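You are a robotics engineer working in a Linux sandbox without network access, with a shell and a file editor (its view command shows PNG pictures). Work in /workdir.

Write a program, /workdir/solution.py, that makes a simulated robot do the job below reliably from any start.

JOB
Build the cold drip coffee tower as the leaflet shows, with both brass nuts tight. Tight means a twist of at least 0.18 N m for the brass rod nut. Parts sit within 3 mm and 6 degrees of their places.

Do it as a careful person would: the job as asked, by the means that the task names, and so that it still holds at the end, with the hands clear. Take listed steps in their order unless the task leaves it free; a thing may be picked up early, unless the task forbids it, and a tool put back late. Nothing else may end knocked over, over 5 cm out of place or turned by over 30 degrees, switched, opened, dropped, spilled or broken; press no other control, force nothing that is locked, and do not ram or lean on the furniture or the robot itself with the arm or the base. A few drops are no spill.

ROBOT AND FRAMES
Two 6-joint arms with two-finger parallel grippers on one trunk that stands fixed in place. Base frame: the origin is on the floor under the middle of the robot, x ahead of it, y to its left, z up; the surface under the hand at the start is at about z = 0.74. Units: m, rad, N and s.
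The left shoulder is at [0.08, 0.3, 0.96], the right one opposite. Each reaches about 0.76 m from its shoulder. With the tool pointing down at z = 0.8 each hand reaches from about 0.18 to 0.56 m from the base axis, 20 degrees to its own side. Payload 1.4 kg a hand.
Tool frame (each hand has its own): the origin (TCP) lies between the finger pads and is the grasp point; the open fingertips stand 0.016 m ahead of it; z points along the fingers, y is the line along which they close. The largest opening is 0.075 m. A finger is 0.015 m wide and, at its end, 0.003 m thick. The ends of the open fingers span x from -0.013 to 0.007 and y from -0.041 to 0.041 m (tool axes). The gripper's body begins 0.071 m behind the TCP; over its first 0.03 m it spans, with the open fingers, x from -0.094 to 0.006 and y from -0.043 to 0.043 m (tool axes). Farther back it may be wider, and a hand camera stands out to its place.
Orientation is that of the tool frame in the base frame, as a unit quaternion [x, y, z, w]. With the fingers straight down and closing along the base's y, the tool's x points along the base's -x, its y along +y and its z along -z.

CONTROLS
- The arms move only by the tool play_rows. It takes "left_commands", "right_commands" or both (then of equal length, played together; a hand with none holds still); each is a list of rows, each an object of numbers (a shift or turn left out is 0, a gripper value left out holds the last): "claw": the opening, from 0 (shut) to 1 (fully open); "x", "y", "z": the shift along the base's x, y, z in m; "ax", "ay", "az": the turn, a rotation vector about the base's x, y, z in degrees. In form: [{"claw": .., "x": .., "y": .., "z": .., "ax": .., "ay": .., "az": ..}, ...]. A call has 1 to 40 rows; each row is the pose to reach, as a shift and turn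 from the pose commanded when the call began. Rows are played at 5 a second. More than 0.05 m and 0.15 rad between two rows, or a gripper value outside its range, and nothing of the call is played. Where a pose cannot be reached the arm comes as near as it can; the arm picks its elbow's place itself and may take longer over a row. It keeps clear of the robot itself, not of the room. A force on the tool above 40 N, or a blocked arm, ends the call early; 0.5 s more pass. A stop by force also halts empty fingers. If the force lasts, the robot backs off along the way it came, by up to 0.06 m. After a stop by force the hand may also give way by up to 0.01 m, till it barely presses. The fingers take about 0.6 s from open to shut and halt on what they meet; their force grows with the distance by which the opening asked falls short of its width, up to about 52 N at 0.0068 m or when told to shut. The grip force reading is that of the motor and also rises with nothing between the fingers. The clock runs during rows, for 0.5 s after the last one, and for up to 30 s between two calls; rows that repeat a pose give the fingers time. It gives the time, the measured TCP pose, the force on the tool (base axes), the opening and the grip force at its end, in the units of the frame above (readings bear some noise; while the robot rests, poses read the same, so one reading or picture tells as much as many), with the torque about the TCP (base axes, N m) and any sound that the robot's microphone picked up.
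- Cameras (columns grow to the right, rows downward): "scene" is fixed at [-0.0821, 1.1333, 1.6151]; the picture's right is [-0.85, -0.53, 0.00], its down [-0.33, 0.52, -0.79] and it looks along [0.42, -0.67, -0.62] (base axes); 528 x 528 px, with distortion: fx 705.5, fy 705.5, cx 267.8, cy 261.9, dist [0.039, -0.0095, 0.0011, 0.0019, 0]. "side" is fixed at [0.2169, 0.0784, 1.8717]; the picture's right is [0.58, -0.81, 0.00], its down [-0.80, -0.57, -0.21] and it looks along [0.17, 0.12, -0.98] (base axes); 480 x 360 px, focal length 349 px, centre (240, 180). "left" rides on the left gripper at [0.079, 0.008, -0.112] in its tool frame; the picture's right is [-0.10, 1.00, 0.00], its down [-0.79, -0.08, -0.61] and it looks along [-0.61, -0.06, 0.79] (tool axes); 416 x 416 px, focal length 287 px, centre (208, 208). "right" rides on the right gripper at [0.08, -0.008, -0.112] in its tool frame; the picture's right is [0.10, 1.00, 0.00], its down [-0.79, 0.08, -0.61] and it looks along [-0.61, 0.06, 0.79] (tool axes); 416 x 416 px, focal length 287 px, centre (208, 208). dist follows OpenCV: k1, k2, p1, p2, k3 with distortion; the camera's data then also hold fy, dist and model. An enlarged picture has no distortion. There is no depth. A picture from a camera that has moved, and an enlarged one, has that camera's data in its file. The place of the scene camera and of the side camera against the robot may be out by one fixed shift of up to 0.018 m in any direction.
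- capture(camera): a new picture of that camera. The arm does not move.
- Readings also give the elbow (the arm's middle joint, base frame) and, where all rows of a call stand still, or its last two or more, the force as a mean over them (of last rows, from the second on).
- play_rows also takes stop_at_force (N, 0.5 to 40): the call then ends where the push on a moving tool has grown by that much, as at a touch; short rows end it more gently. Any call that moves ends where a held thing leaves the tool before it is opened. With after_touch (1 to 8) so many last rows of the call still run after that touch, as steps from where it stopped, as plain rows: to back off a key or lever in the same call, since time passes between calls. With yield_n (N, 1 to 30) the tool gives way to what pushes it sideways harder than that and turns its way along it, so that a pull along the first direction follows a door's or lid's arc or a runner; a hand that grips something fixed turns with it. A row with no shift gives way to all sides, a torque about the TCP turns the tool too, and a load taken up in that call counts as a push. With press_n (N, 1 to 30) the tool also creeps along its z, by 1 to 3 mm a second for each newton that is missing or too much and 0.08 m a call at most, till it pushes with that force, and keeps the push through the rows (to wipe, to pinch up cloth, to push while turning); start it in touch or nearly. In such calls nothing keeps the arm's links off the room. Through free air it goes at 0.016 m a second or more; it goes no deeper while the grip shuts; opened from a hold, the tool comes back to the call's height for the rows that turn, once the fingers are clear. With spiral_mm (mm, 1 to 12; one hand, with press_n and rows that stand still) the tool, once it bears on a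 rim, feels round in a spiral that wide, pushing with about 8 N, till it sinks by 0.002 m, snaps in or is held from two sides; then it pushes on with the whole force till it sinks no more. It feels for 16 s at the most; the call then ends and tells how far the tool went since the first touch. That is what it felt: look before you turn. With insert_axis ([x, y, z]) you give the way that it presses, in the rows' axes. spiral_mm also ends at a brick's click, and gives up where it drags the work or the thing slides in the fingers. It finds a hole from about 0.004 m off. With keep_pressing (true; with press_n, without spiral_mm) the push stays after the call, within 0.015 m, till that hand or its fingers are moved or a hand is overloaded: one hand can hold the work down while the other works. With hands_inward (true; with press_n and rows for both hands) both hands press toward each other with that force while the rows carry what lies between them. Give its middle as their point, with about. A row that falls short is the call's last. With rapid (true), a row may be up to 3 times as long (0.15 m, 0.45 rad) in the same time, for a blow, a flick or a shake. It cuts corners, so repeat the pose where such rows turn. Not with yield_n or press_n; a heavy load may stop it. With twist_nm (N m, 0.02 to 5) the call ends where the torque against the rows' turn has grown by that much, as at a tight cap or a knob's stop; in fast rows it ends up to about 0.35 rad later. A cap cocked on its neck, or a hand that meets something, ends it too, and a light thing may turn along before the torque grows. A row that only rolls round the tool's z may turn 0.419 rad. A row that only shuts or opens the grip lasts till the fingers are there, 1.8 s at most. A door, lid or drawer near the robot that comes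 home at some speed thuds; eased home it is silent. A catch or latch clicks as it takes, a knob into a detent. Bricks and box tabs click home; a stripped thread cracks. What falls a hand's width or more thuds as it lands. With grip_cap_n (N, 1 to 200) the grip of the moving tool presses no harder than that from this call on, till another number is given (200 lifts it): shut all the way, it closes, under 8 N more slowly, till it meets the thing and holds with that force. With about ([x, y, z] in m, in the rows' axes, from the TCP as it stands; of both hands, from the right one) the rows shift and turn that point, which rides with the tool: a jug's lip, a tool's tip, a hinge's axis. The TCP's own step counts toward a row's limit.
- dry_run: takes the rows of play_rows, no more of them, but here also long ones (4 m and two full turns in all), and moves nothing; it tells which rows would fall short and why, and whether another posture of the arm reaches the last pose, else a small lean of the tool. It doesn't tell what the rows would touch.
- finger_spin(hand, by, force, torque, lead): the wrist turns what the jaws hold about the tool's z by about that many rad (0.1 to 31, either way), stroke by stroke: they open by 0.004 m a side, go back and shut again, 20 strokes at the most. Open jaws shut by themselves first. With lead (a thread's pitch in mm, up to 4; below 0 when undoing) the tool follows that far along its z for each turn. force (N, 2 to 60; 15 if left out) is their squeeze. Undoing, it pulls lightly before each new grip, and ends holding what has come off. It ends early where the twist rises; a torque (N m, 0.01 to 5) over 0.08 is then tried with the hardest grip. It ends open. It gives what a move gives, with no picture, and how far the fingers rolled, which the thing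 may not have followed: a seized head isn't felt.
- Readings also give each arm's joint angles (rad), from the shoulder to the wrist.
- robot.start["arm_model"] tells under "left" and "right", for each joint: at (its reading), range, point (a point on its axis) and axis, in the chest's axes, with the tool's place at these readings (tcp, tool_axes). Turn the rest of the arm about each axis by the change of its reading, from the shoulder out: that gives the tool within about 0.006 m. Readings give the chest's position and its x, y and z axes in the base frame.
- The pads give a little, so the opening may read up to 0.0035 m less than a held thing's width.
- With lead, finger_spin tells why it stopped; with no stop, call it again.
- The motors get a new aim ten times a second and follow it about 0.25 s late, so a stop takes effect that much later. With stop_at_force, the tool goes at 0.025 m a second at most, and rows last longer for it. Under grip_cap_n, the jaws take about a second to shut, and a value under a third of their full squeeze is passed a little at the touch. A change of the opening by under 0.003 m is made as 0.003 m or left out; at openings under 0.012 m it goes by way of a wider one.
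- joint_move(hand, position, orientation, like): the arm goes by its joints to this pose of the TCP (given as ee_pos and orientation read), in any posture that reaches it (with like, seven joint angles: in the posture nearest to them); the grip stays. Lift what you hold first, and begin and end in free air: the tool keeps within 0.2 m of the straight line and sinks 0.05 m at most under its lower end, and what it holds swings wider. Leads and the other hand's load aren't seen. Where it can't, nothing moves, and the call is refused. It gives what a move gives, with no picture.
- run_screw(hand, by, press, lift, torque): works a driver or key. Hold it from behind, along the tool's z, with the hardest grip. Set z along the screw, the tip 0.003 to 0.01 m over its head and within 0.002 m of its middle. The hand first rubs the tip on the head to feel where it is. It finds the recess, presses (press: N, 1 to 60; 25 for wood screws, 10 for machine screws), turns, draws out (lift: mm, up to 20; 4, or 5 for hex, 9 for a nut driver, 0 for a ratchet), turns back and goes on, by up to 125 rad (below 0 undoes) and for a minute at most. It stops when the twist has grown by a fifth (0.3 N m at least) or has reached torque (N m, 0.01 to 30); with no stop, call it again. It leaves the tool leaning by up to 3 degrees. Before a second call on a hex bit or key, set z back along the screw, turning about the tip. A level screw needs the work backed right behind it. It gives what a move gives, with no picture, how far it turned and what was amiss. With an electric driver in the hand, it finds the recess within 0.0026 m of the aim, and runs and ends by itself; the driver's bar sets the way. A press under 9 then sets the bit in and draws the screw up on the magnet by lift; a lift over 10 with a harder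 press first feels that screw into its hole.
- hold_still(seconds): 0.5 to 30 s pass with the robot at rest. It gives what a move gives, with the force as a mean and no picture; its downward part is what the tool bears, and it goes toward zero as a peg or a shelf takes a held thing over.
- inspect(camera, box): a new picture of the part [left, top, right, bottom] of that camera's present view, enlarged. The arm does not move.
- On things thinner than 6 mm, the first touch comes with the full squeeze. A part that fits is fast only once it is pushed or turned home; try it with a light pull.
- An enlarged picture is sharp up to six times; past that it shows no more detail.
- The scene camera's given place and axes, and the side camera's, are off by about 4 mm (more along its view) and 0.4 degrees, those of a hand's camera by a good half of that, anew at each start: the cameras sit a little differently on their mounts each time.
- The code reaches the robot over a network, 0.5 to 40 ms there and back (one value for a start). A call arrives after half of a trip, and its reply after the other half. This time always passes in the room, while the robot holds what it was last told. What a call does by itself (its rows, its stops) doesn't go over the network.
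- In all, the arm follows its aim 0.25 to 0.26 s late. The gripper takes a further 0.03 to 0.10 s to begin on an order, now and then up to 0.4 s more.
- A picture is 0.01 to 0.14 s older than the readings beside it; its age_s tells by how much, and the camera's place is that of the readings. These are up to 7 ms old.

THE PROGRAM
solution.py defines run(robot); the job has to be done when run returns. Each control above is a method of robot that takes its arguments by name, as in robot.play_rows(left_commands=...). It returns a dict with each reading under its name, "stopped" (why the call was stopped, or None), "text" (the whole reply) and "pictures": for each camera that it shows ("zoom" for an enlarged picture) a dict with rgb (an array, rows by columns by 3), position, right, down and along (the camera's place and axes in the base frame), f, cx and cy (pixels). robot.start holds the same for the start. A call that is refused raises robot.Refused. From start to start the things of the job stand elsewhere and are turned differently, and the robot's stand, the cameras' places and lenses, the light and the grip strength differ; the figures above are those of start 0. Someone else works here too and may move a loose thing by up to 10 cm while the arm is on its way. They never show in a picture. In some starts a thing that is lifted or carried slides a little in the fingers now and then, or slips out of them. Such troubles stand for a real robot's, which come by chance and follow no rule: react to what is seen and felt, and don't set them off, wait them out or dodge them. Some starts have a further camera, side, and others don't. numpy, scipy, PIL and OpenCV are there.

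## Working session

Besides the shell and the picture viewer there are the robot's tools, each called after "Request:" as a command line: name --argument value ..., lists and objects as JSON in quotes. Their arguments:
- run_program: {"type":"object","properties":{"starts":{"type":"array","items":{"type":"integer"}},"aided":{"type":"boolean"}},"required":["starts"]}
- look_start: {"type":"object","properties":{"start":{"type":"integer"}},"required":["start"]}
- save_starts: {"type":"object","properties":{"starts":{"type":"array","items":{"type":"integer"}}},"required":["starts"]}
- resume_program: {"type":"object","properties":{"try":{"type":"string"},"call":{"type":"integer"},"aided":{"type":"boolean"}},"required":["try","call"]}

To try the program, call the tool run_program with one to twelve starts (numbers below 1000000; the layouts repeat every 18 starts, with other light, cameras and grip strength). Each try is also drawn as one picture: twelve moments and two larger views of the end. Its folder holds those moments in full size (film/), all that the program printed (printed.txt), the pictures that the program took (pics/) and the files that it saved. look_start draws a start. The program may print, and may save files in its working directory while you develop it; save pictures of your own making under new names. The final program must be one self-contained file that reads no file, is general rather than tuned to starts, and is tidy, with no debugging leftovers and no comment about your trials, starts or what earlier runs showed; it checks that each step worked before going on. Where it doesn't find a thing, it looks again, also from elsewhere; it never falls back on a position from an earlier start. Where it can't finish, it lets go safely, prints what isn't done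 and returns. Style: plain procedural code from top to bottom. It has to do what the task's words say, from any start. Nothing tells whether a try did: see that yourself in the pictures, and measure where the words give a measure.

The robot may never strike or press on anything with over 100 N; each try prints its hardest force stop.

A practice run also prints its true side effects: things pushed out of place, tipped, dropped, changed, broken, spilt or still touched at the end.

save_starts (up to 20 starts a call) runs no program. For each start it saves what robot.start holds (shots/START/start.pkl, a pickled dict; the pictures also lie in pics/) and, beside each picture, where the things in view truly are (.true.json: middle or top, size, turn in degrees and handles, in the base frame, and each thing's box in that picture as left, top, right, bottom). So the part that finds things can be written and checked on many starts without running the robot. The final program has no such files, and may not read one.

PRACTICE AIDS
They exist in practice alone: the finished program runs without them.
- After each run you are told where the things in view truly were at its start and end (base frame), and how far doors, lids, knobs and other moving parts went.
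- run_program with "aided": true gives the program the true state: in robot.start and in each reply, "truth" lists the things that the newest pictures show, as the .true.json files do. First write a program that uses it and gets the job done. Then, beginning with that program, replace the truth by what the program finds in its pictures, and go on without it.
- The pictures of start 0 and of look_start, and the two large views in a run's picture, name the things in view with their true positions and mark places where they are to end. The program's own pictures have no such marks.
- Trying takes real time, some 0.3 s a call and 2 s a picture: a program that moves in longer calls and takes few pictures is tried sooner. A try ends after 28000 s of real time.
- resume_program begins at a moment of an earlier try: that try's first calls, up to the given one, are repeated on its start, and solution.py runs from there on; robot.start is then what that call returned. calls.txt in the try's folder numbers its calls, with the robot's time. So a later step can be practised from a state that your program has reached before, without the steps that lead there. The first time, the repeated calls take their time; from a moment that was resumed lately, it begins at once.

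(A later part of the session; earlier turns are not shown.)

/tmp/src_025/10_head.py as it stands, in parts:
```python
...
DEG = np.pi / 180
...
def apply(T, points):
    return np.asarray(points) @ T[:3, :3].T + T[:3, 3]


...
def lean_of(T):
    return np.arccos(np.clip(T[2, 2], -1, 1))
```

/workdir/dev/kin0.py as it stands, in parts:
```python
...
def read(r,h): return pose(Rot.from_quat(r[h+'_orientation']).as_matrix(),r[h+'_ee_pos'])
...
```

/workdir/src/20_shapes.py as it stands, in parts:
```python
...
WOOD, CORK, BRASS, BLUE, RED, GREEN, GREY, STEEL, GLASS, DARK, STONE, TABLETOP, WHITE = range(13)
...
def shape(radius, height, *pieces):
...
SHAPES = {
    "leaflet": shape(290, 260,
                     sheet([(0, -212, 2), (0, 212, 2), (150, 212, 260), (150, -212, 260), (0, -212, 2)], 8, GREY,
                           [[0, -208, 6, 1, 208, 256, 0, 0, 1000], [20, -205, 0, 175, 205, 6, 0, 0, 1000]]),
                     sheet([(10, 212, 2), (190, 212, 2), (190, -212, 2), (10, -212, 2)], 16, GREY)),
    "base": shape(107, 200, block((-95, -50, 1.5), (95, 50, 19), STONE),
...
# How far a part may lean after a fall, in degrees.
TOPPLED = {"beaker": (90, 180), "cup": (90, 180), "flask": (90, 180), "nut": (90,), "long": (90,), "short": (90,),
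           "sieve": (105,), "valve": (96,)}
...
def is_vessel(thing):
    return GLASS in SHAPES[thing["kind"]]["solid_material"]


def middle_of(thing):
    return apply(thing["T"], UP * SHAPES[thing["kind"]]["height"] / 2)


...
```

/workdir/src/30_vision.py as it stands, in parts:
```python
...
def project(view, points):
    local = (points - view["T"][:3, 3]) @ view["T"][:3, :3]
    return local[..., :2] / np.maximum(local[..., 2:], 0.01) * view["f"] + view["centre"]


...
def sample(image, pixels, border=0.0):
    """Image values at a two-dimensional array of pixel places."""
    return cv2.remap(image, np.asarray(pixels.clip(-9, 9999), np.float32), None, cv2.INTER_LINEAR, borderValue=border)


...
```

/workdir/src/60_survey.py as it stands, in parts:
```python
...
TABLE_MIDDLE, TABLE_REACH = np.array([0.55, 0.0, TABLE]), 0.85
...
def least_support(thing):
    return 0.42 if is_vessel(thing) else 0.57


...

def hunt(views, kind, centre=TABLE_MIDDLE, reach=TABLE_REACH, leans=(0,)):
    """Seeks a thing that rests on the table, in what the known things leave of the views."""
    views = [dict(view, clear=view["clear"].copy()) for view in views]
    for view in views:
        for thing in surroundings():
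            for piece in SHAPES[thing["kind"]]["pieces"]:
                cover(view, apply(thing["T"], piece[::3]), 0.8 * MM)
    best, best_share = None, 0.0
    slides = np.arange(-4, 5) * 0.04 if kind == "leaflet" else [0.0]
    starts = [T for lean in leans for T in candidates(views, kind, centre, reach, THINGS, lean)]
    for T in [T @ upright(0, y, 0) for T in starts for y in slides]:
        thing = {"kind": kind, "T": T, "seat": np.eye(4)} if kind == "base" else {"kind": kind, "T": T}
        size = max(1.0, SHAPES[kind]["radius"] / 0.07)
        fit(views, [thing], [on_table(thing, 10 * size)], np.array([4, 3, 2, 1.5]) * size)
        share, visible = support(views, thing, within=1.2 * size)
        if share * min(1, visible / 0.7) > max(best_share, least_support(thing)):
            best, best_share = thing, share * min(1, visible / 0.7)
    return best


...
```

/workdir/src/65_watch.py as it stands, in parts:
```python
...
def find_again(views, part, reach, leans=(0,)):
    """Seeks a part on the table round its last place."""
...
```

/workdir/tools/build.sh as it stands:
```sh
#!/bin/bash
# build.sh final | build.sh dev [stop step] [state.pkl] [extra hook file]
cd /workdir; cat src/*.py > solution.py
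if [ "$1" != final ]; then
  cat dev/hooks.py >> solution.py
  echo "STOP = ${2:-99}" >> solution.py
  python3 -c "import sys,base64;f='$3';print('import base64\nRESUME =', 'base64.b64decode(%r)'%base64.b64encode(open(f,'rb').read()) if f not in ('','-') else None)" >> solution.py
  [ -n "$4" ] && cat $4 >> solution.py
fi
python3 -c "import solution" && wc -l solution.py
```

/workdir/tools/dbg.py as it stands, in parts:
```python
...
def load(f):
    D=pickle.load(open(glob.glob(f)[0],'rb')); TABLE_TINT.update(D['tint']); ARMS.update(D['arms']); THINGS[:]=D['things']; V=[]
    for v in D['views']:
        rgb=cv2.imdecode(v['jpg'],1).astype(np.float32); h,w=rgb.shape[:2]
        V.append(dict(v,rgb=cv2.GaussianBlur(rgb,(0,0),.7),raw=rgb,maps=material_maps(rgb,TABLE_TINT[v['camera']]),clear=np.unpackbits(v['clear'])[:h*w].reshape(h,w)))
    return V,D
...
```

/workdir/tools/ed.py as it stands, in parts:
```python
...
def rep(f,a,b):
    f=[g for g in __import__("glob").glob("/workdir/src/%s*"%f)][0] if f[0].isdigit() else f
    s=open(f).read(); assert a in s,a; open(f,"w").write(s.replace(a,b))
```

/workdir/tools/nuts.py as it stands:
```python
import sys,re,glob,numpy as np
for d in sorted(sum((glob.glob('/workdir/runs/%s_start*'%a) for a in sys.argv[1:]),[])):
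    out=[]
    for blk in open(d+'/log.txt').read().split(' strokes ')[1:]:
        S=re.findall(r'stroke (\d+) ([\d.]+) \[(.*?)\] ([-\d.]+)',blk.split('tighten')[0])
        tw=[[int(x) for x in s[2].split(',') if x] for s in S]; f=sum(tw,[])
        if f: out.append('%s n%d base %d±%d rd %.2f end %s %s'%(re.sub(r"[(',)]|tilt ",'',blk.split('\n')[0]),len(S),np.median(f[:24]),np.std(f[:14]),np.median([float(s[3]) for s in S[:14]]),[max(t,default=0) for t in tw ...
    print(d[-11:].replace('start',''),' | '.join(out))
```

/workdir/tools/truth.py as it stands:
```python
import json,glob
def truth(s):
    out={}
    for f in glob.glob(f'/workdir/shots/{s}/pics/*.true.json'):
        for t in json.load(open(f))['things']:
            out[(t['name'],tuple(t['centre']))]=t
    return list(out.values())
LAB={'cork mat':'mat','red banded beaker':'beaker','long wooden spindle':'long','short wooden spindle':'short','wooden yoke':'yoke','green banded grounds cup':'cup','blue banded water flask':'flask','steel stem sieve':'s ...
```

View /tmp/m.png

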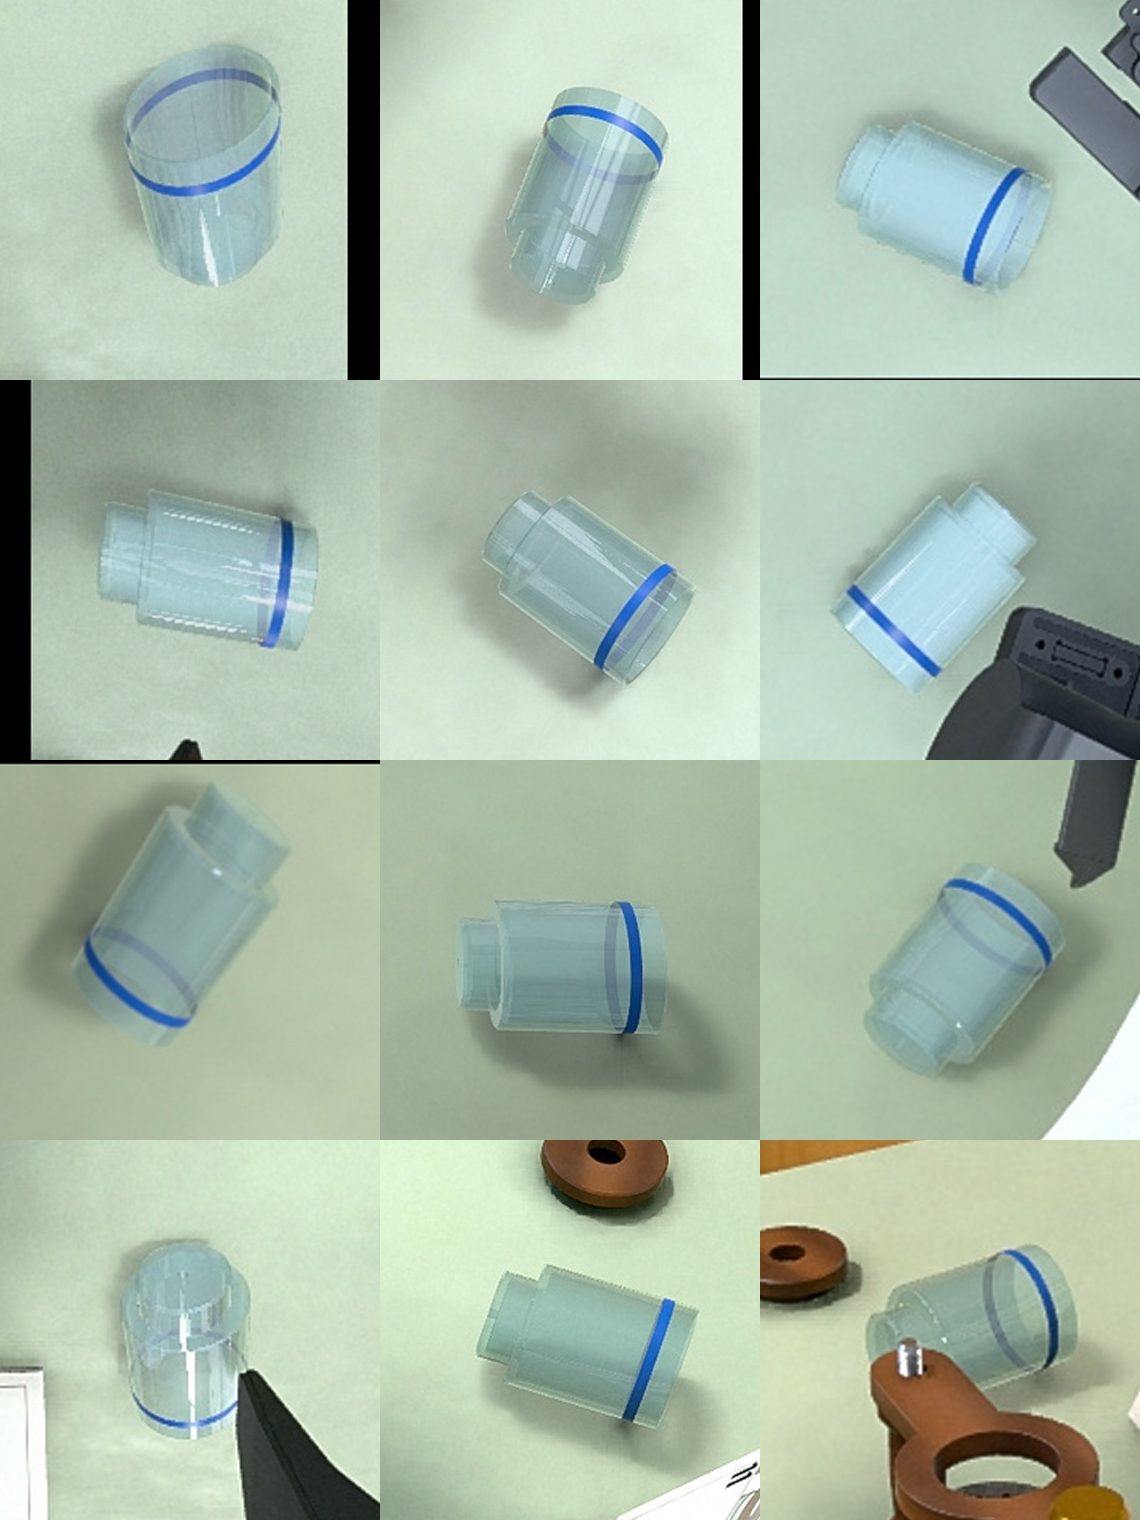

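```bash
cd /workdir && cat tools/ed.py && cat > /tmp/e.py <<'E'
exec(open('/workdir/tools/ed.py').read())
rep('60','''def hunt(views, kind, centre''','''def glassiness(views, thing):
    """How much a vessel's body looks like glass, from 0 to 1; its band alone doesn't tell which way it lies."""
    form = SHAPES[thing["kind"]]
    body = apply(thing["T"], form["points"][form["material"] == GLASS][::13] * [0.7, 0.7, 1])
    glass, clear = np.hstack([[sample(image, project(view, body)[None])[0] for image in (view["maps"][GLASS], view["clear"])]
                              for view in views])
    return np.average(glass / 255, weights=clear + 1e-9)


def hunt(views, kind, centre''')
rep('60','''    best, best_share = None, 0.0
    slides''','''    best, best_score = None, 0.0
    slides''')
rep('60','''        if share * min(1, visible / 0.7) > max(best_share, least_support(thing)):
            best, best_share = thing, share * min(1, visible / 0.7)
''','''        share *= min(1, visible / 0.7)
        score = share + (glassiness(views, thing) if is_vessel(thing) else 0)
        if share > least_support(thing) and score > best_score:
            best, best_score = thing, score
''')
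rep('20','"cup": (90, 180)','"cup": (90, 65, 180)')
E
python3 /tmp/e.py
cat > tools/findtest.py <<'E'
exec(open('/workdir/tools/dbg.py').read())
NAME=dict(long='long',short='short',mat='cork',lid='lid',flask='water')
for f in sys.argv[2:]:
    V,D=load(f); part=D['thing']
    if sys.argv[1]!='all' and part['kind'] not in sys.argv[1].split(','): continue
    big=any(v['rgb'].shape[0]>600 for v in V); t0=time.time()
    r=find_again(V,part,2*TABLE_REACH if big else 0.15,(0,*TOPPLED.get(part['kind'],())))
    c=middle_of(part); tr=sorted([t for t in D['truth'] if NAME.get(part['kind'],part['kind']) in t['name']],key=lambda t:np.linalg.norm(t['centre']-c))[:1]
    print(f[5:-9],part['kind'],len(V),big,r,(c*1e3).round(),round(lean_of(part['T'])/DEG),*[('true',t['centre'],t['tilt'],'err %.0f'%(1e3*np.linalg.norm(t['centre']-c))) for t in tr],'g %.2f'%glassiness(V,part) if is_vessel(part) else '','%.0fs'%(time.time()-t0),flush=True)
E
(python3 tools/findtest.py flask,cup runs/027_start7[48]/*find.pkl > /tmp/f1.txt &
python3 tools/findtest.py flask,cup runs/027_start82/*find.pkl runs/027_start85/v0*find.pkl runs/027_start85/v145*find.pkl > /tmp/f2.txt; wait); cat /tmp/f1.txt /tmp/f2.txt
```

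```text
def sub(f,a,b,new):
    f=[g for g in __import__("glob").glob("/workdir/src/%s*"%f)][0] if f[0].isdigit() else f
    s=open(f).read(); i=s.index(a); j=s.index(b,i+1) if b else len(s); open(f,"w").write(s[:i]+new+s[j:])
def rep(f,a,b):
    f=[g for g in __import__("glob").glob("/workdir/src/%s*"%f)][0] if f[0].isdigit() else f
    s=open(f).read(); assert a in s,a; open(f,"w").write(s.replace(a,b))
027_start74/v0540 cup 3 False True [396. 364. 768.] 0 ('true', [0.397, 0.359, 0.768], 0, 'err 6') g 1.00 6s
027_start74/v0978 flask 3 False False [658. 569. 783.] 0 ('true', [0.659, 0.56, 0.783], 0, 'err 9') g 0.97 1s
027_start74/v1351 flask 3 False True [541. 418. 768.] 90 ('true', [0.544, 0.412, 0.768], 90, 'err 6') g 1.00 3s
027_start74/v1381 flask 3 False True [463. 414. 768.] 90 ('true', [0.464, 0.407, 0.768], 90, 'err 7') g 1.00 4s
027_start74/v1413 flask 2 False False [484. 433. 783.] 0 ('true', [0.47, 0.425, 0.783], 180, 'err 16') g 0.92 1s
027_start74/v1418 flask 3 False False [477. 435. 783.] 0 ('true', [0.47, 0.425, 0.783], 180, 'err 12') g 0.97 2s
027_start74/v1437 flask 2 True True [470. 432. 783.] 180 ('true', [0.47, 0.425, 0.783], 180, 'err 7') g 0.99 4s
027_start74/v1440 flask 2 False False [470. 432. 783.] 180 ('true', [0.47, 0.425, 0.783], 180, 'err 7') g 0.97 1s
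027_start74/v1445 flask 3 False False [470. 432. 783.] 180 ('true', [0.47, 0.425, 0.783], 180, 'err 7') g 0.99 2s
027_start74/v1464 flask 2 True True [470. 432. 783.] 180 ('true', [0.47, 0.425, 0.783], 180, 'err 7') g 1.00 5s
027_start74/v1467 flask 2 False False [470. 432. 783.] 180 ('true', [0.47, 0.425, 0.783], 180, 'err 7') g 0.98 1s
027_start74/v1472 flask 3 False True [469. 432. 783.] 180 ('true', [0.47, 0.425, 0.783], 180, 'err 7') g 1.00 2s
027_start74/v1475 flask 2 False False [469. 432. 783.] 180 ('true', [0.47, 0.425, 0.783], 180, 'err 7') g 0.98 1s
027_start74/v1505 flask 3 False True [445. 403. 768.] 90 ('true', [0.445, 0.397, 0.768], 90, 'err 6') g 1.00 2s
027_start74/v1536 flask 2 False False [487. 430. 783.] 0 ('true', [0.483, 0.425, 0.827], 177, 'err 45') g 0.90 1s
027_start74/v1541 flask 3 False False [481. 427. 783.] 0 ('true', [0.483, 0.425, 0.827], 177, 'err 44') g 0.92 2s
027_start74/v1560 flask 2 True True [470. 431. 783.] 180 ('true', [0.483, 0.425, 0.827], 177, 'err 46') g 1.00 5s
027_start74/v1563 flask 2 False False [470. 431. 783.] 180 ('true', [0.483, 0.425, 0.827], 177, 'err 46') g 0.98 1s
027_start74/v1591 flask 3 False True [456. 331. 768.] 90 ('true', [0.457, 0.326, 0.768], 90, 'err 5') g 0.99 3s
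027_start74/v1621 flask 2 False True [400. 452. 768.] 90 ('true', [0.4, 0.445, 0.768], 90, 'err 7') g 1.00 2s
027_start74/v1625 flask 2 False True [400. 451. 768.] 90 ('true', [0.4, 0.445, 0.768], 90, 'err 6') g 1.00 2s
027_start74/v1630 flask 3 False True [400. 451. 768.] 90 ('true', [0.4, 0.445, 0.768], 90, 'err 6') g 1.00 3s
027_start78/v0502 cup 3 False True [252. 370. 768.] 0 ('true', [0.257, 0.368, 0.768], 0, 'err 5') g 0.76 5s
027_start78/v0524 cup 3 False True [253. 370. 768.] 0 ('true', [0.257, 0.368, 0.768], 0, 'err 5') g 0.92 6s
027_start78/v1438 flask 3 False False [ 523.  125. 1044.] 0 ('true', [0.486, -0.334, 0.768], 90, 'err 537') g 0.00 1s
027_start78/v1457 flask 2 True True [ 477. -341.  768.] 90 ('true', [0.486, -0.334, 0.768], 90, 'err 12') g 1.00 7s
027_start78/v1467 flask 3 False True [ 477. -341.  768.] 90 ('true', [0.486, -0.334, 0.768], 90, 'err 12') g 1.00 4s
027_start78/v1477 flask 3 False True [ 477. -341.  768.] 90 ('true', [0.486, -0.334, 0.768], 90, 'err 12') g 1.00 3s
027_start78/v1506 flask 2 False True [ 529. -364.  768.] 90 ('true', [0.539, -0.358, 0.768], 90, 'err 12') g 1.00 2s
027_start78/v1511 flask 3 False True [ 530. -364.  768.] 90 ('true', [0.539, -0.358, 0.768], 90, 'err 11') g 1.00 4s
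027_start78/v1545 flask 2 False False [ 468. -357.  783.] 0 ('true', [0.67, -0.393, 0.028], 90, 'err 782') g 0.00 0s
027_start78/v1550 flask 3 False False [ 468. -357.  783.] 0 ('true', [0.67, -0.393, 0.028], 90, 'err 782') g 0.00 0s
027_start78/v1569 flask 2 True False [ 468. -357.  783.] 0 ('true', [0.67, -0.393, 0.028], 90, 'err 782') g 0.00 4s
027_start78/v1583 flask 8 True False [ 468. -357.  783.] 0 ('true', [0.67, -0.393, 0.028], 90, 'err 782') g 0.00 10s
027_start78/v1597 flask 14 True False [ 468. -357.  783.] 0 ('true', [0.67, -0.393, 0.028], 90, 'err 782') g 0.00 17s
027_start82/v0459 cup 3 False True [555. 561. 767.] 90 ('true', [0.565, 0.553, 0.767], 90, 'err 13') g 0.99 3s
027_start82/v0506 cup 3 False True [505. 423. 767.] 90 ('true', [0.516, 0.416, 0.767], 90, 'err 13') g 1.00 7s
027_start82/v0541 cup 3 False True [503. 440. 770.] 65 ('true', [0.512, 0.437, 0.77], 64, 'err 10') g 0.98 4s
027_start82/v0550 cup 3 False True [501. 444. 770.] 65 ('true', [0.512, 0.437, 0.77], 64, 'err 14') g 0.98 8s
027_start82/v0561 cup 3 False True [501. 444. 770.] 65 ('true', [0.512, 0.437, 0.77], 64, 'err 13') g 0.98 6s
027_start82/v0572 cup 3 False True [501. 444. 770.] 65 ('true', [0.512, 0.437, 0.77], 64, 'err 13') g 0.99 7s
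027_start82/v0583 cup 3 False True [500. 444. 770.] 65 ('true', [0.512, 0.437, 0.77], 64, 'err 14') g 0.99 6s
027_start82/v0587 flask 3 False False [684. 408. 783.] 0 ('true', [0.693, 0.4, 0.783], 0, 'err 12') g 0.81 0s
027_start82/v0594 cup 3 False True [501. 444. 770.] 65 ('true', [0.512, 0.437, 0.77], 64, 'err 13') g 0.98 7s
027_start82/v0605 cup 3 False True [500. 444. 770.] 65 ('true', [0.512, 0.437, 0.77], 64, 'err 14') g 0.99 4s
027_start82/v0616 cup 3 False True [501. 444. 770.] 65 ('true', [0.512, 0.437, 0.77], 64, 'err 13') g 0.98 5s
027_start82/v0627 cup 3 False True [501. 444. 770.] 65 ('true', [0.512, 0.437, 0.77], 64, 'err 13') g 0.98 7s
027_start85/v0488 cup 3 False True [361. 167. 770.] 65 ('true', [0.36, 0.169, 0.769], 76, 'err 3') g 0.95 6s
027_start85/v0507 cup 2 True True [361. 167. 770.] 65 ('true', [0.36, 0.169, 0.769], 76, 'err 2') g 0.95 12s
027_start85/v0517 cup 3 False True [361. 167. 770.] 65 ('true', [0.36, 0.169, 0.769], 76, 'err 2') g 0.94 6s
027_start85/v0536 cup 2 True True [361. 167. 770.] 65 ('true', [0.36, 0.169, 0.769], 76, 'err 2') g 0.95 13s
027_start85/v1454 flask 3 False True [657. 362. 768.] 90 ('true', [0.649, 0.365, 0.768], 90, 'err 8') g 0.93 4s
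```

```bash
cd /workdir && tools/build.sh dev && df -h /workdir | tail -1
```

```text
2509 solution.py
/dev/vda        252G  7.5G   74G  10% /
```

Request:
run_program --starts '[90,91,92,93,96,97,100,106]' --aided true

```text
start 90: the program ran to its end; ended at 2065 s after 1229 calls; force stops 0; side effects: none; picture: runs/028_start90/film.png
truly, at the start (base frame, m): cork mat middle [0.546, 0.322, 0.744], turned -111.0 degrees; red banded beaker middle [0.597, -0.145, 0.772], turned 15.0 degrees; long wooden spindle middle [0.659, 0.527, 0.784], turned -102.0 degrees; short wooden spindle middle [0.592, 0.489, 0.771], turned -59.0 degrees; wooden yoke middle [0.51, 0.418, 0.745], turned 2.0 degrees; long wooden spindle middle [0.565, 0.009, 0.784], turned 18.0 degrees; short wooden spindle middle [0.462, -0.238, 0.771], turned -68.0 degrees; wooden yoke middle [0.368, -0.077, 0.745], turned 49.0 degrees; green banded grounds cup middle [0.317, 0.277, 0.768], turned -31.0 degrees; blue banded water flask middle [0.413, 0.587, 0.783], turned -97.0 degrees; steel stem sieve middle [0.248, 0.128, 0.761], turned 31.0 degrees; white drip spreader middle [0.363, -0.332, 0.747], turned 176.0 degrees; blue drip valve middle [0.585, 0.192, 0.792], turned 74.0 degrees; wooden flask lid middle [0.337, 0.438, 0.747], turned -150.0 degrees; brass rod nut middle [0.405, 0.319, 0.748], turned 169.0 degrees; brass rod nut middle [0.31, 0.134, 0.748], turned -83.0 degrees
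truly, at the end (base frame, m): cork mat middle [0.454, 0.159, 0.764], turned -116.0 degrees; red banded beaker middle [0.453, 0.158, 0.801], turned 51.0 degrees; long wooden spindle middle [0.452, 0.23, 0.804], turned -125.0 degrees; short wooden spindle middle [0.452, 0.229, 0.889], turned -78.0 degrees; wooden yoke middle [0.453, 0.159, 0.925], turned -90.0 degrees; long wooden spindle middle [0.454, 0.089, 0.804], turned 30.0 degrees; short wooden spindle middle [0.454, 0.089, 0.889], turned -28.0 degrees; wooden yoke middle [0.453, 0.159, 0.853], turned 91.0 degrees; green banded grounds cup middle [0.452, 0.159, 0.87], turned -103.0 degrees; blue banded water flask middle [0.452, 0.158, 0.957], turned -162.0 degrees; steel stem sieve middle [0.451, 0.159, 0.867], turned 95.0 degrees; white drip spreader middle [0.452, 0.158, 0.899], turned -81.0 degrees; blue drip valve middle [0.452, 0.158, 0.97], turned 91.0 degrees; wooden flask lid middle [0.452, 0.157, 1.001], turned 163.0 degrees; brass rod nut middle [0.453, 0.229, 0.938], turned 166.0 degrees; brass rod nut middle [0.454, 0.089, 0.938], turned -68.0 degrees
step 15 1229  2065 end real 3219 cpu 247 mem 330

start 91: the program ran to its end; ended at 2407 s after 1468 calls; force stops 0; side effects: none; picture: runs/028_start91/film.png
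truly, at the start (base frame, m): cork mat middle [0.338, -0.002, 0.744], turned -73.0 degrees; red banded beaker middle [0.508, -0.578, 0.772], turned -11.0 degrees; long wooden spindle middle [0.629, 0.201, 0.784], turned -93.0 degrees; short wooden spindle middle [0.491, 0.235, 0.771], turned 106.0 degrees; wooden yoke middle [0.543, 0.064, 0.745], turned -78.0 degrees; long wooden spindle middle [0.786, -0.529, 0.784], turned -64.0 degrees; short wooden spindle middle [0.59, -0.482, 0.771], turned -74.0 degrees; wooden yoke middle [0.391, -0.327, 0.745], turned -158.0 degrees; green banded grounds cup middle [0.413, 0.125, 0.768], turned 120.0 degrees; blue banded water flask middle [0.689, 0.15, 0.783], turned -176.0 degrees; steel stem sieve middle [0.553, -0.289, 0.761], turned -153.0 degrees; white drip spreader middle [0.615, -0.41, 0.747], turned -120.0 degrees; blue drip valve middle [0.417, -0.617, 0.792], turned 126.0 degrees; wooden flask lid middle [0.32, 0.24, 0.747], turned 85.0 degrees; brass rod nut middle [0.592, -0.091, 0.748], turned 45.0 degrees; brass rod nut middle [0.427, 0.0, 0.748], turned -1.0 degrees
truly, at the end (base frame, m): cork mat middle [0.504, -0.14, 0.764], turned -121.0 degrees; red banded beaker middle [0.505, -0.141, 0.801], turned 19.0 degrees; long wooden spindle middle [0.504, -0.07, 0.804], turned -149.0 degrees; short wooden spindle middle [0.503, -0.07, 0.889], turned 71.0 degrees; wooden yoke middle [0.504, -0.14, 0.853], turned -90.0 degrees; long wooden spindle middle [0.504, -0.21, 0.804], turned -60.0 degrees; short wooden spindle middle [0.504, -0.21, 0.889], turned -56.0 degrees; wooden yoke middle [0.503, -0.14, 0.925], turned -90.0 degrees; green banded grounds cup middle [0.503, -0.14, 0.87], turned 67.0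 degrees; blue banded water flask middle [0.503, -0.14, 0.957], turned 148.0 degrees; steel stem sieve middle [0.502, -0.14, 0.867], turned -133.0 degrees; white drip spreader middle [0.502, -0.14, 0.899], turned -84.0 degrees; blue drip valve middle [0.504, -0.14, 0.97], turned -173.0 degrees; wooden flask lid middle [0.503, -0.14, 1.001], turned 31.0 degrees; brass rod nut middle [0.505, -0.21, 0.938], turned 41.0 degrees; brass rod nut middle [0.504, -0.07, 0.938], turned -11.0 degrees
step 15 1468  2407 end real 3833 cpu 367 mem 404

start 92: the program ran to its end; ended at 2102 s after 1221 calls; force stops 0; side effects: none; picture: runs/028_start92/film.png
truly, at the start (base frame, m): cork mat middle [0.32, 0.029, 0.744], turned 141.0 degrees; red banded beaker middle [0.32, 0.21, 0.772], turned 98.0 degrees; long wooden spindle middle [0.297, 0.455, 0.784], turned -95.0 degrees; short wooden spindle middle [0.495, 0.295, 0.771], turned -33.0 degrees; wooden yoke middle [0.47, 0.52, 0.745], turned 80.0 degrees; long wooden spindle middle [0.61, -0.096, 0.784], turned -26.0 degrees; short wooden spindle middle [0.612, -0.001, 0.771], turned -150.0 degrees; wooden yoke middle [0.436, -0.147, 0.745], turned -51.0 degrees; green banded grounds cup middle [0.419, 0.377, 0.768], turned -87.0 degrees; blue banded water flask middle [0.659, 0.56, 0.783], turned 123.0 degrees; steel stem sieve middle [0.373, 0.109, 0.761], turned 12.0 degrees; white drip spreader middle [0.718, -0.174, 0.747], turned 78.0 degrees; blue drip valve middle [0.613, -0.309, 0.792], turned 167.0 degrees; wooden flask lid middle [0.346, 0.55, 0.747], turned -160.0 degrees; brass rod nut middle [0.65, 0.206, 0.748], turned 54.0 degrees; brass rod nut middle [0.515, 0.348, 0.748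], turned -58.0 degrees
truly, at the end (base frame, m): cork mat middle [0.505, 0.11, 0.764], turned -171.0 degrees; red banded beaker middle [0.504, 0.11, 0.801], turned 123.0 degrees; long wooden spindle middle [0.504, 0.18, 0.804], turned 171.0 degrees; short wooden spindle middle [0.505, 0.18, 0.889], turned -35.0 degrees; wooden yoke middle [0.504, 0.11, 0.853], turned -90.0 degrees; long wooden spindle middle [0.504, 0.04, 0.804], turned -8.0 degrees; short wooden spindle middle [0.505, 0.04, 0.889], turned -147.0 degrees; wooden yoke middle [0.504, 0.109, 0.925], turned -90.0 degrees; green banded grounds cup middle [0.504, 0.111, 0.87], turned -146.0 degrees; blue banded water flask middle [0.504, 0.11, 0.957], turned 75.0 degrees; steel stem sieve middle [0.504, 0.111, 0.867], turned 19.0 degrees; white drip spreader middle [0.503, 0.112, 0.899], turned 92.0 degrees; blue drip valve middle [0.504, 0.109, 0.97], turned -151.0 degrees; wooden flask lid middle [0.503, 0.11, 1.001], turned 134.0 degrees; brass rod nut middle [0.505, 0.04, 0.938], turned 49.0 degrees; brass rod nut middle [0.505, 0.18, 0.938], turned -76.0 degrees
step 15 1221  2102 end real 3341 cpu 258 mem 330

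start 93: the program ran to its end; ended at 2289 s after 1370 calls; force stops 0; side effects: none; picture: runs/028_start93/film.png
truly, at the start (base frame, m): cork mat middle [0.624, 0.123, 0.744], turned -88.0 degrees; red banded beaker middle [0.555, -0.118, 0.772], turned 150.0 degrees; long wooden spindle middle [0.454, 0.241, 0.784], turned -79.0 degrees; short wooden spindle middle [0.401, 0.461, 0.771], turned 68.0 degrees; wooden yoke middle [0.509, 0.368, 0.745], turned -74.0 degrees; long wooden spindle middle [0.697, -0.167, 0.784], turned 13.0 degrees; short wooden spindle middle [0.411, -0.2, 0.771], turned -1.0 degrees; wooden yoke middle [0.33, -0.096, 0.745], turned -101.0 degrees; green banded grounds cup middle [0.342, 0.372, 0.768], turned -73.0 degrees; blue banded water flask middle [0.393, 0.165, 0.783], turned -7.0 degrees; steel stem sieve middle [0.596, 0.0, 0.761], turned -147.0 degrees; white drip spreader middle [0.489, -0.314, 0.747], turned 163.0 degrees; blue drip valve middle [0.601, -0.234, 0.792], turned 171.0 degrees; wooden flask lid middle [0.619, 0.261, 0.747], turned -86.0 degrees; brass rod nut middle [0.629, 0.361, 0.748], turned 172.0 degrees; brass rod nut middle [0.413, 0.103, 0.748], turned 173.0 degrees
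truly, at the end (base frame, m): cork mat middle [0.506, 0.11, 0.764], turned -77.0 degrees; red banded beaker middle [0.507, 0.111, 0.801], turned -168.0 degrees; long wooden spindle middle [0.507, 0.181, 0.804], turned -86.0 degrees; short wooden spindle middle [0.507, 0.18, 0.889], turned 33.0 degrees; wooden yoke middle [0.506, 0.11, 0.925], turned -91.0 degrees; long wooden spindle middle [0.505, 0.04, 0.804], turned 59.0 degrees; short wooden spindle middle [0.505, 0.04, 0.889], turned 38.0 degrees; wooden yoke middle [0.506, 0.111, 0.853], turned -90.0 degrees; green banded grounds cup middle [0.506, 0.11, 0.87], turned -146.0 degrees; blue banded water flask middle [0.505, 0.109, 0.957], turned -13.0 degrees; steel stem sieve middle [0.505, 0.109, 0.867], turned -141.0 degrees; white drip spreader middle [0.506, 0.109, 0.899], turned -138.0 degrees; blue drip valve middle [0.505, 0.11, 0.97], turned -152.0 degrees; wooden flask lid middle [0.505, 0.108, 1.001], turned -104.0 degrees; brass rod nut middle [0.507, 0.18, 0.938], turned 166.0 degrees; brass rod nut middle [0.506, 0.04, 0.938], turned 168.0 degrees
step 15 1370  2289 end real 3601 cpu 248 mem 330

start 96: the program ran to its end; ended at 2508 s after 1512 calls; force stops 0; side effects: none; picture: runs/028_start96/film.png
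truly, at the start (base frame, m): cork mat middle [0.285, 0.266, 0.744], turned 85.0 degrees; red banded beaker middle [0.359, -0.247, 0.772], turned -51.0 degrees; long wooden spindle middle [0.599, 0.326, 0.784], turned 32.0 degrees; short wooden spindle middle [0.718, 0.444, 0.771], turned -35.0 degrees; wooden yoke middle [0.455, 0.447, 0.745], turned -117.0 degrees; long wooden spindle middle [0.567, -0.339, 0.784], turned -66.0 degrees; short wooden spindle middle [0.505, -0.31, 0.771], turned 166.0 degrees; wooden yoke middle [0.468, -0.143, 0.745], turned -85.0 degrees; green banded grounds cup middle [0.254, 0.383, 0.768], turned 168.0 degrees; blue banded water flask middle [0.574, 0.154, 0.783], turned -90.0 degrees; steel stem sieve middle [0.314, 0.136, 0.761], turned 174.0 degrees; white drip spreader middle [0.297, -0.015, 0.747], turned 27.0 degrees; blue drip valve middle [0.557, -0.174, 0.792], turned 40.0 degrees; wooden flask lid middle [0.462, 0.23, 0.747], turned 77.0 degrees; brass rod nut middle [0.371, 0.169, 0.748], turned 95.0 degrees; brass rod nut middle [0.334, 0.348, 0.748], turned 160.0 degrees
truly, at the end (base frame, m): cork mat middle [0.456, 0.06, 0.764], turned 111.0 degrees; red banded beaker middle [0.456, 0.062, 0.801], turned -60.0 degrees; long wooden spindle middle [0.456, 0.13, 0.804], turned -2.0 degrees; short wooden spindle middle [0.456, 0.131, 0.889], turned -72.0 degrees; wooden yoke middle [0.456, 0.061, 0.853], turned 89.0 degrees; long wooden spindle middle [0.455, -0.01, 0.804], turned -33.0 degrees; short wooden spindle middle [0.455, -0.009, 0.889], turned -169.0 degrees; wooden yoke middle [0.456, 0.061, 0.925], turned -90.0 degrees; green banded grounds cup middle [0.456, 0.062, 0.87], turned 24.0 degrees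; blue banded water flask middle [0.456, 0.061, 0.957], turned -98.0 degrees; steel stem sieve middle [0.457, 0.061, 0.867], turned -171.0 degrees; white drip spreader middle [0.457, 0.062, 0.899], turned 56.0 degrees; blue drip valve middle [0.457, 0.061, 0.97], turned 71.0 degrees; wooden flask lid middle [0.456, 0.061, 1.001], turned 53.0 degrees; brass rod nut middle [0.455, -0.01, 0.938], turned 7.0 degrees; brass rod nut middle [0.456, 0.13, 0.938], turned 135.0 degrees
step 15 1512  2508 end real 3994 cpu 373 mem 338

start 97: the program ran to its end; ended at 2341 s after 1446 calls; force stops 0; side effects: none; picture: runs/028_start97/film.png
truly, at the start (base frame, m): cork mat middle [0.333, 0.036, 0.744], turned 135.0 degrees; red banded beaker middle [0.565, -0.21, 0.772], turned -136.0 degrees; long wooden spindle middle [0.618, 0.155, 0.784], turned -21.0 degrees; short wooden spindle middle [0.623, 0.468, 0.771], turned 143.0 degrees; wooden yoke middle [0.575, 0.326, 0.745], turned -60.0 degrees; long wooden spindle middle [0.625, 0.051, 0.784], turned 128.0 degrees; short wooden spindle middle [0.641, -0.368, 0.771], turned 137.0 degrees; wooden yoke middle [0.363, -0.107, 0.745], turned -42.0 degrees; green banded grounds cup middle [0.329, 0.32, 0.768], turned -85.0 degrees; blue banded water flask middle [0.351, 0.15, 0.783], turned 5.0 degrees; steel stem sieve middle [0.6, -0.081, 0.761], turned -40.0 degrees; white drip spreader middle [0.467, -0.24, 0.747], turned -5.0 degrees; blue drip valve middle [0.574, -0.306, 0.792], turned 47.0 degrees; wooden flask lid middle [0.421, 0.252, 0.747], turned -177.0 degrees; brass rod nut middle [0.386, 0.431, 0.748], turned 43.0 degrees; brass rod nut middle [0.306, -0.255, 0.748], turned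 -43.0 degrees
truly, at the end (base frame, m): cork mat middle [0.505, 0.11, 0.764], turned 172.0 degrees; red banded beaker middle [0.505, 0.11, 0.801], turned -51.0 degrees; long wooden spindle middle [0.505, 0.18, 0.804], turned 5.0 degrees; short wooden spindle middle [0.504, 0.18, 0.889], turned 113.0 degrees; wooden yoke middle [0.504, 0.11, 0.853], turned -90.0 degrees; long wooden spindle middle [0.505, 0.04, 0.804], turned 131.0 degrees; short wooden spindle middle [0.505, 0.04, 0.889], turned -177.0 degrees; wooden yoke middle [0.505, 0.11, 0.925], turned -90.0 degrees; green banded grounds cup middle [0.505, 0.109, 0.87], turned -94.0 degrees; blue banded water flask middle [0.504, 0.111, 0.957], turned -1.0 degrees; steel stem sieve middle [0.505, 0.109, 0.867], turned -26.0 degrees; white drip spreader middle [0.505, 0.109, 0.899], turned 49.0 degrees; blue drip valve middle [0.506, 0.111, 0.97], turned 83.0 degrees; wooden flask lid middle [0.504, 0.112, 1.001], turned 166.0 degrees; brass rod nut middle [0.505, 0.18, 0.938], turned 6.0 degrees; brass rod nut middle [0.505, 0.04, 0.938], turned -10.0 degrees
step 15 1446  2341 end real 3661 cpu 328 mem 330

start 100: the program ran to its end; ended at 2129 s after 1301 calls; force stops 0; side effects: none; picture: runs/028_start100/film.png
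truly, at the start (base frame, m): cork mat middle [0.429, 0.227, 0.744], turned -28.0 degrees; red banded beaker middle [0.471, -0.355, 0.772], turned -177.0 degrees; long wooden spindle middle [0.339, 0.209, 0.784], turned -72.0 degrees; short wooden spindle middle [0.731, 0.478, 0.771], turned 123.0 degrees; wooden yoke middle [0.401, 0.365, 0.745], turned 169.0 degrees; long wooden spindle middle [0.632, -0.221, 0.784], turned 152.0 degrees; short wooden spindle middle [0.312, -0.351, 0.771], turned -60.0 degrees; wooden yoke middle [0.418, -0.15, 0.745], turned -88.0 degrees; green banded grounds cup middle [0.486, 0.501, 0.768], turned 156.0 degrees; blue banded water flask middle [0.693, 0.4, 0.783], turned 65.0 degrees; steel stem sieve middle [0.329, -0.201, 0.761], turned 83.0 degrees; white drip spreader middle [0.32, -0.096, 0.747], turned -4.0 degrees; blue drip valve middle [0.569, -0.194, 0.792], turned -82.0 degrees; wooden flask lid middle [0.33, 0.502, 0.747], turned -56.0 degrees; brass rod nut middle [0.28, 0.151, 0.748], turned -151.0 degrees; brass rod nut middle [0.325, 0.021, 0.748], turned 40.0 degrees
truly, at the end (base frame, m): cork mat middle [0.454, 0.061, 0.764], turned -14.0 degrees; red banded beaker middle [0.454, 0.061, 0.801], turned -163.0 degrees; long wooden spindle middle [0.453, 0.13, 0.804], turned -81.0 degrees; short wooden spindle middle [0.453, 0.13, 0.889], turned 102.0 degrees; wooden yoke middle [0.454, 0.06, 0.853], turned 91.0 degrees; long wooden spindle middle [0.457, -0.01, 0.804], turned 149.0 degrees; short wooden spindle middle [0.456, -0.01, 0.889], turned -14.0 degrees; wooden yoke middle [0.455, 0.06, 0.925], turned -89.0 degrees; green banded grounds cup middle [0.453, 0.06, 0.87], turned 70.0 degrees;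 blue banded water flask middle [0.454, 0.06, 0.957], turned 24.0 degrees; steel stem sieve middle [0.452, 0.06, 0.867], turned 115.0 degrees; white drip spreader middle [0.452, 0.059, 0.899], turned 26.0 degrees; blue drip valve middle [0.455, 0.06, 0.971], turned -51.0 degrees; wooden flask lid middle [0.455, 0.059, 1.001], turned -134.0 degrees; brass rod nut middle [0.453, 0.13, 0.938], turned -92.0 degrees; brass rod nut middle [0.456, -0.01, 0.938], turned 28.0 degrees
step 15 1301  2129 end real 3503 cpu 302 mem 336

start 106: the program ran to its end; ended at 2056 s after 1257 calls; force stops 0; side effects: none; picture: runs/028_start106/film.png
truly, at the start (base frame, m): cork mat middle [0.311, -0.039, 0.744], turned 128.0 degrees; red banded beaker middle [0.339, -0.219, 0.772], turned -36.0 degrees; long wooden spindle middle [0.744, 0.217, 0.784], turned -127.0 degrees; short wooden spindle middle [0.556, 0.032, 0.771], turned -30.0 degrees; wooden yoke middle [0.517, 0.194, 0.745], turned 70.0 degrees; long wooden spindle middle [0.553, -0.059, 0.784], turned 128.0 degrees; short wooden spindle middle [0.514, -0.244, 0.771], turned -119.0 degrees; wooden yoke middle [0.33, -0.431, 0.745], turned -42.0 degrees; green banded grounds cup middle [0.356, 0.213, 0.768], turned 146.0 degrees; blue banded water flask middle [0.667, 0.203, 0.783], turned 145.0 degrees; steel stem sieve middle [0.468, -0.524, 0.761], turned -10.0 degrees; white drip spreader middle [0.668, -0.446, 0.747], turned 99.0 degrees; blue drip valve middle [0.525, -0.395, 0.792], turned -156.0 degrees; wooden flask lid middle [0.372, 0.065, 0.747], turned -2.0 degrees; brass rod nut middle [0.479, 0.058, 0.748], turned 167.0 degrees; brass rod nut middle [0.34, -0.141, 0.748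], turned 27.0 degrees
truly, at the end (base frame, m): cork mat middle [0.453, -0.09, 0.764], turned 81.0 degrees; red banded beaker middle [0.454, -0.09, 0.801], turned -53.0 degrees; long wooden spindle middle [0.452, -0.019, 0.804], turned -148.0 degrees; short wooden spindle middle [0.452, -0.02, 0.889], turned -35.0 degrees; wooden yoke middle [0.453, -0.09, 0.853], turned 91.0 degrees; long wooden spindle middle [0.454, -0.159, 0.804], turned 156.0 degrees; short wooden spindle middle [0.455, -0.16, 0.889], turned -102.0 degrees; wooden yoke middle [0.453, -0.09, 0.925], turned 91.0 degrees; green banded grounds cup middle [0.453, -0.09, 0.87], turned 88.0 degrees; blue banded water flask middle [0.452, -0.09, 0.957], turned 103.0 degrees; steel stem sieve middle [0.454, -0.089, 0.867], turned 50.0 degrees; white drip spreader middle [0.453, -0.09, 0.899], turned 119.0 degrees; blue drip valve middle [0.451, -0.089, 0.97], turned -119.0 degrees; wooden flask lid middle [0.451, -0.09, 1.001], turned -19.0 degrees; brass rod nut middle [0.452, -0.019, 0.938], turned 169.0 degrees; brass rod nut middle [0.455, -0.159, 0.938], turned 8.0 degrees
step 15 1257  2056 end real 3290 cpu 302 mem 342
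```

```bash
cd /workdir; python3 tools/nuts.py 028 | cut -c1-220; for s in 90 91 92 93 96 97 100 106; do echo == $s; grep -E "PRESS|STOPPED|TEXT|SOUND|NUDGE|MOVED|search_for|pick False|put False|seated False|line_up False|lower False|start_thread False" runs/028_start$s/log.txt | cut -c1-130; done; cat tools/final.py | head -30
```

```text
28_100 left 18 120 n20 base 8±1 rd 0.11 end [36, 33, 32] 0.23 | right 32 96 n24 base 9±3 rd 0.10 end [12, 39, 41] 0.48
28_106 right 32 96 n24 base 7±2 rd 0.09 end [8, 34, 38] 0.48 | right 25 120 n19 base 6±1 rd 0.10 end [9, 37, 35] 0.41
028_90 left 18 120 n19 base 4±1 rd 0.06 end [8, 33, 31] 0.4 | left 25 120 n19 base 4±1 rd 0.06 end [9, 35, 40] 0.5
028_91 right 39 96 n24 base 6±2 rd 0.08 end [11, 39, 35] 0.41 | right 25 96 n24 base 5±1 rd 0.06 end [10, 35, 36] 0.41
028_92 left 25 96 n24 base 5±1 rd 0.09 end [10, 31, 38] 0.48 | left 39 96 n24 base 7±1 rd 0.10 end [5, 39, 36] 0.46
028_93 left 25 96 n24 base 4±1 rd 0.06 end [8, 33, 35] 0.43 | left 39 96 n24 base 8±2 rd 0.08 end [11, 36, 35] 0.45
028_96 left 25 120 n19 base 7±1 rd 0.11 end [7, 34, 33] 0.38 | right 32 96 n25 base 4±1 rd 0.07 end [32, 26, 46] 0.58
028_97 left 25 120 n21 base 6±2 rd 0.08 end [25, 41, 32] 0.38 | left 39 96 n24 base 8±1 rd 0.11 end [8, 35, 39] 0.44
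== 90
 373   618 seated False
 567   912 MOVED
 568   915 pick False
1162  1952 PRESS True 11 [  8.8  -2.6 -18.5   0.5   2.1   0.3]
== 91
 225   396  lower False 3 [ -0.7  -1.2 179.3   0.1  -0.   -0.1] F [-4.4, 2.9, 3.9]
 318   535 STOPPED stopped in row 6 (left hand): the held thing left the tool; the commanded pose is now the measured one
 320   542 line_up False
 320   542 put False
 345   564 search_for True
 510   813 STOPPED stopped in row 6 (right hand): the held thing left the tool; the commanded pose is now the measured one
 510   813 SOUND thud
 510   813 TEXT heard: thud
 510   813 line_up False
 510   813 put False
 515   818 search_for True
 547   871  lower False 4 [-1.2  0.7  3.8 -0.4 -0.   0.3] F [-7.4, -4.8, 4.0]
1238  2082 PRESS True 12 [  5.3   2.8 -19.   -0.6   1.7   0.1]
1250  2104 MOVED
1251  2106 pick False
1316  2189 seated False
1385  2290 NUDGE cup left -176 [-0.7  0.9  1.9 -0.9  0.9  1.7] -0.0062
== 92
 198   369  lower False 2 [  2.3  -0.5 179.1   0.3  -0.2  -0.1] F [-5.6, 1.7, 2.8]
 256   452  lower False 2 [ -0.5   0.7 180.4  -0.1  -0.1   0.2] F [-6.5, -4.5, 1.4]
 337   571 MOVED
 338   573 pick False
 539   878  lower False 2 [-0.9  1.4 81.9  0.5  0.1  0.3] F [-8.4, -6.7, 0.8]
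 554   893  lower False 3 [-0.5  0.6 81.5  0.2  0.2  0. ] F [-7.4, -6.0, 1.7]
 565   904  lower False 2 [-0.3 -0.3 81.8 -0.4 -0.1  0.1] F [-4.7, -3.3, 3.3]
1156  1995 PRESS True 8 [  2.2   1.5 -18.4  -1.2   1.1  -0. ]
== 93
 243   431  lower False 3 [  1.6   0.9 178.9   0.4  -0.3   0.1] F [-5.1, -3.0, 3.7]
 267   454  lower False 3 [  0.7   0.8 178.2  -0.3  -0.1  -0. ] F [-6.3, -3.5, 3.1]
 293   480  lower False 3 [  0.3   1.5 178.7   0.2   0.1   0.1] F [-7.6, -5.9, 1.4]
 314   503  lower False 3 [  0.9  -0.1 179.4  -0.1  -0.2  -0.1] F [-5.2, -2.7, 3.1]
 315   505 put False
1298  2172 PRESS True 11 [  3.    2.9 -21.3  -0.6   1.1  -0.3]
== 96
1134  1969 PRESS True 12 [  4.    4.1 -16.2  -1.3   1.    0.3]
1148  1984 seated False
1203  2070 PRESS True 12 [  4.4  -2.3 -17.9   1.2   2.    0.1]
1220  2087 seated False
1268  2164 PRESS True 10 [  4.   -0.9 -19.4   1.2   2.1   0.2]
1285  2179 seated False
1345  2266 PRESS True 9 [  3.8  -1.1 -16.2   1.    1.7   0.1]
1362  2284 seated False
1419  2372 PRESS True 10 [  3.9  -2.7 -17.2   1.    1.7  -0. ]
1459  2436  lower False 4 [ 0.5 -0.8  2.7  0.2  0.   0.1] F [-5.2, 3.0, 1.3]
1502  2487 TEXT left hand out of reach, approached as far as the arm can: row 3 (row 3: the arm would meet the robot's body; short
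== 97
 164   298 seated False
 361   596 MOVED
 362   598 pick False
1239  2032 PRESS True 10 [  4.4   4.7 -14.9  -0.3   0.4  -0. ]
1256  2047 seated False
1310  2133 PRESS True 11 [  3.1  -1.8 -18.7   1.    2.2   0.1]
1324  2146 seated False
1379  2232 PRESS True 9 [  2.3  -2.3 -16.2   0.8   2.1  -0.1]
== 100
1155  1914 PRESS True 11 [  4.    5.1 -19.8  -1.2   1.1   0. ]
1172  1931 seated False
1225  2014 PRESS True 8 [  2.3  -1.  -15.9   1.2   1.9   0. ]
== 106
 640   973 start_thread False
1174  1928 PRESS True 10 [  1.6   2.3 -15.1  -0.9   1.7   0.2]
1242  2028 TEXT right hand out of reach, approached as far as the arm can: row 4 (row 4: the arm would meet the robot's body; shor
import glob,pickle,sys,numpy as np
for r in sys.argv[1:]:
    fs=sorted(glob.glob('/workdir/runs/%s/v*.pkl'%r.replace('_','_start')))
    T=pickle.load(open(fs[-1],'rb'))['truth']
    y=[t for t in T if 'yoke' in t['name']]; c=np.mean([t['centre'] for t in y],0)
    print(r,c.round(4)[:2],' '.join('%s(%.1f,%.1f,%d)'%(t['name'].split()[-1][:4],*(1e3*(np.array(t['centre'])-c)[:2]),t['tilt']) for t in sorted(T,key=lambda t:t['centre'][2]) if np.linalg.norm((t['centre']-c)[:2])<.03))
```

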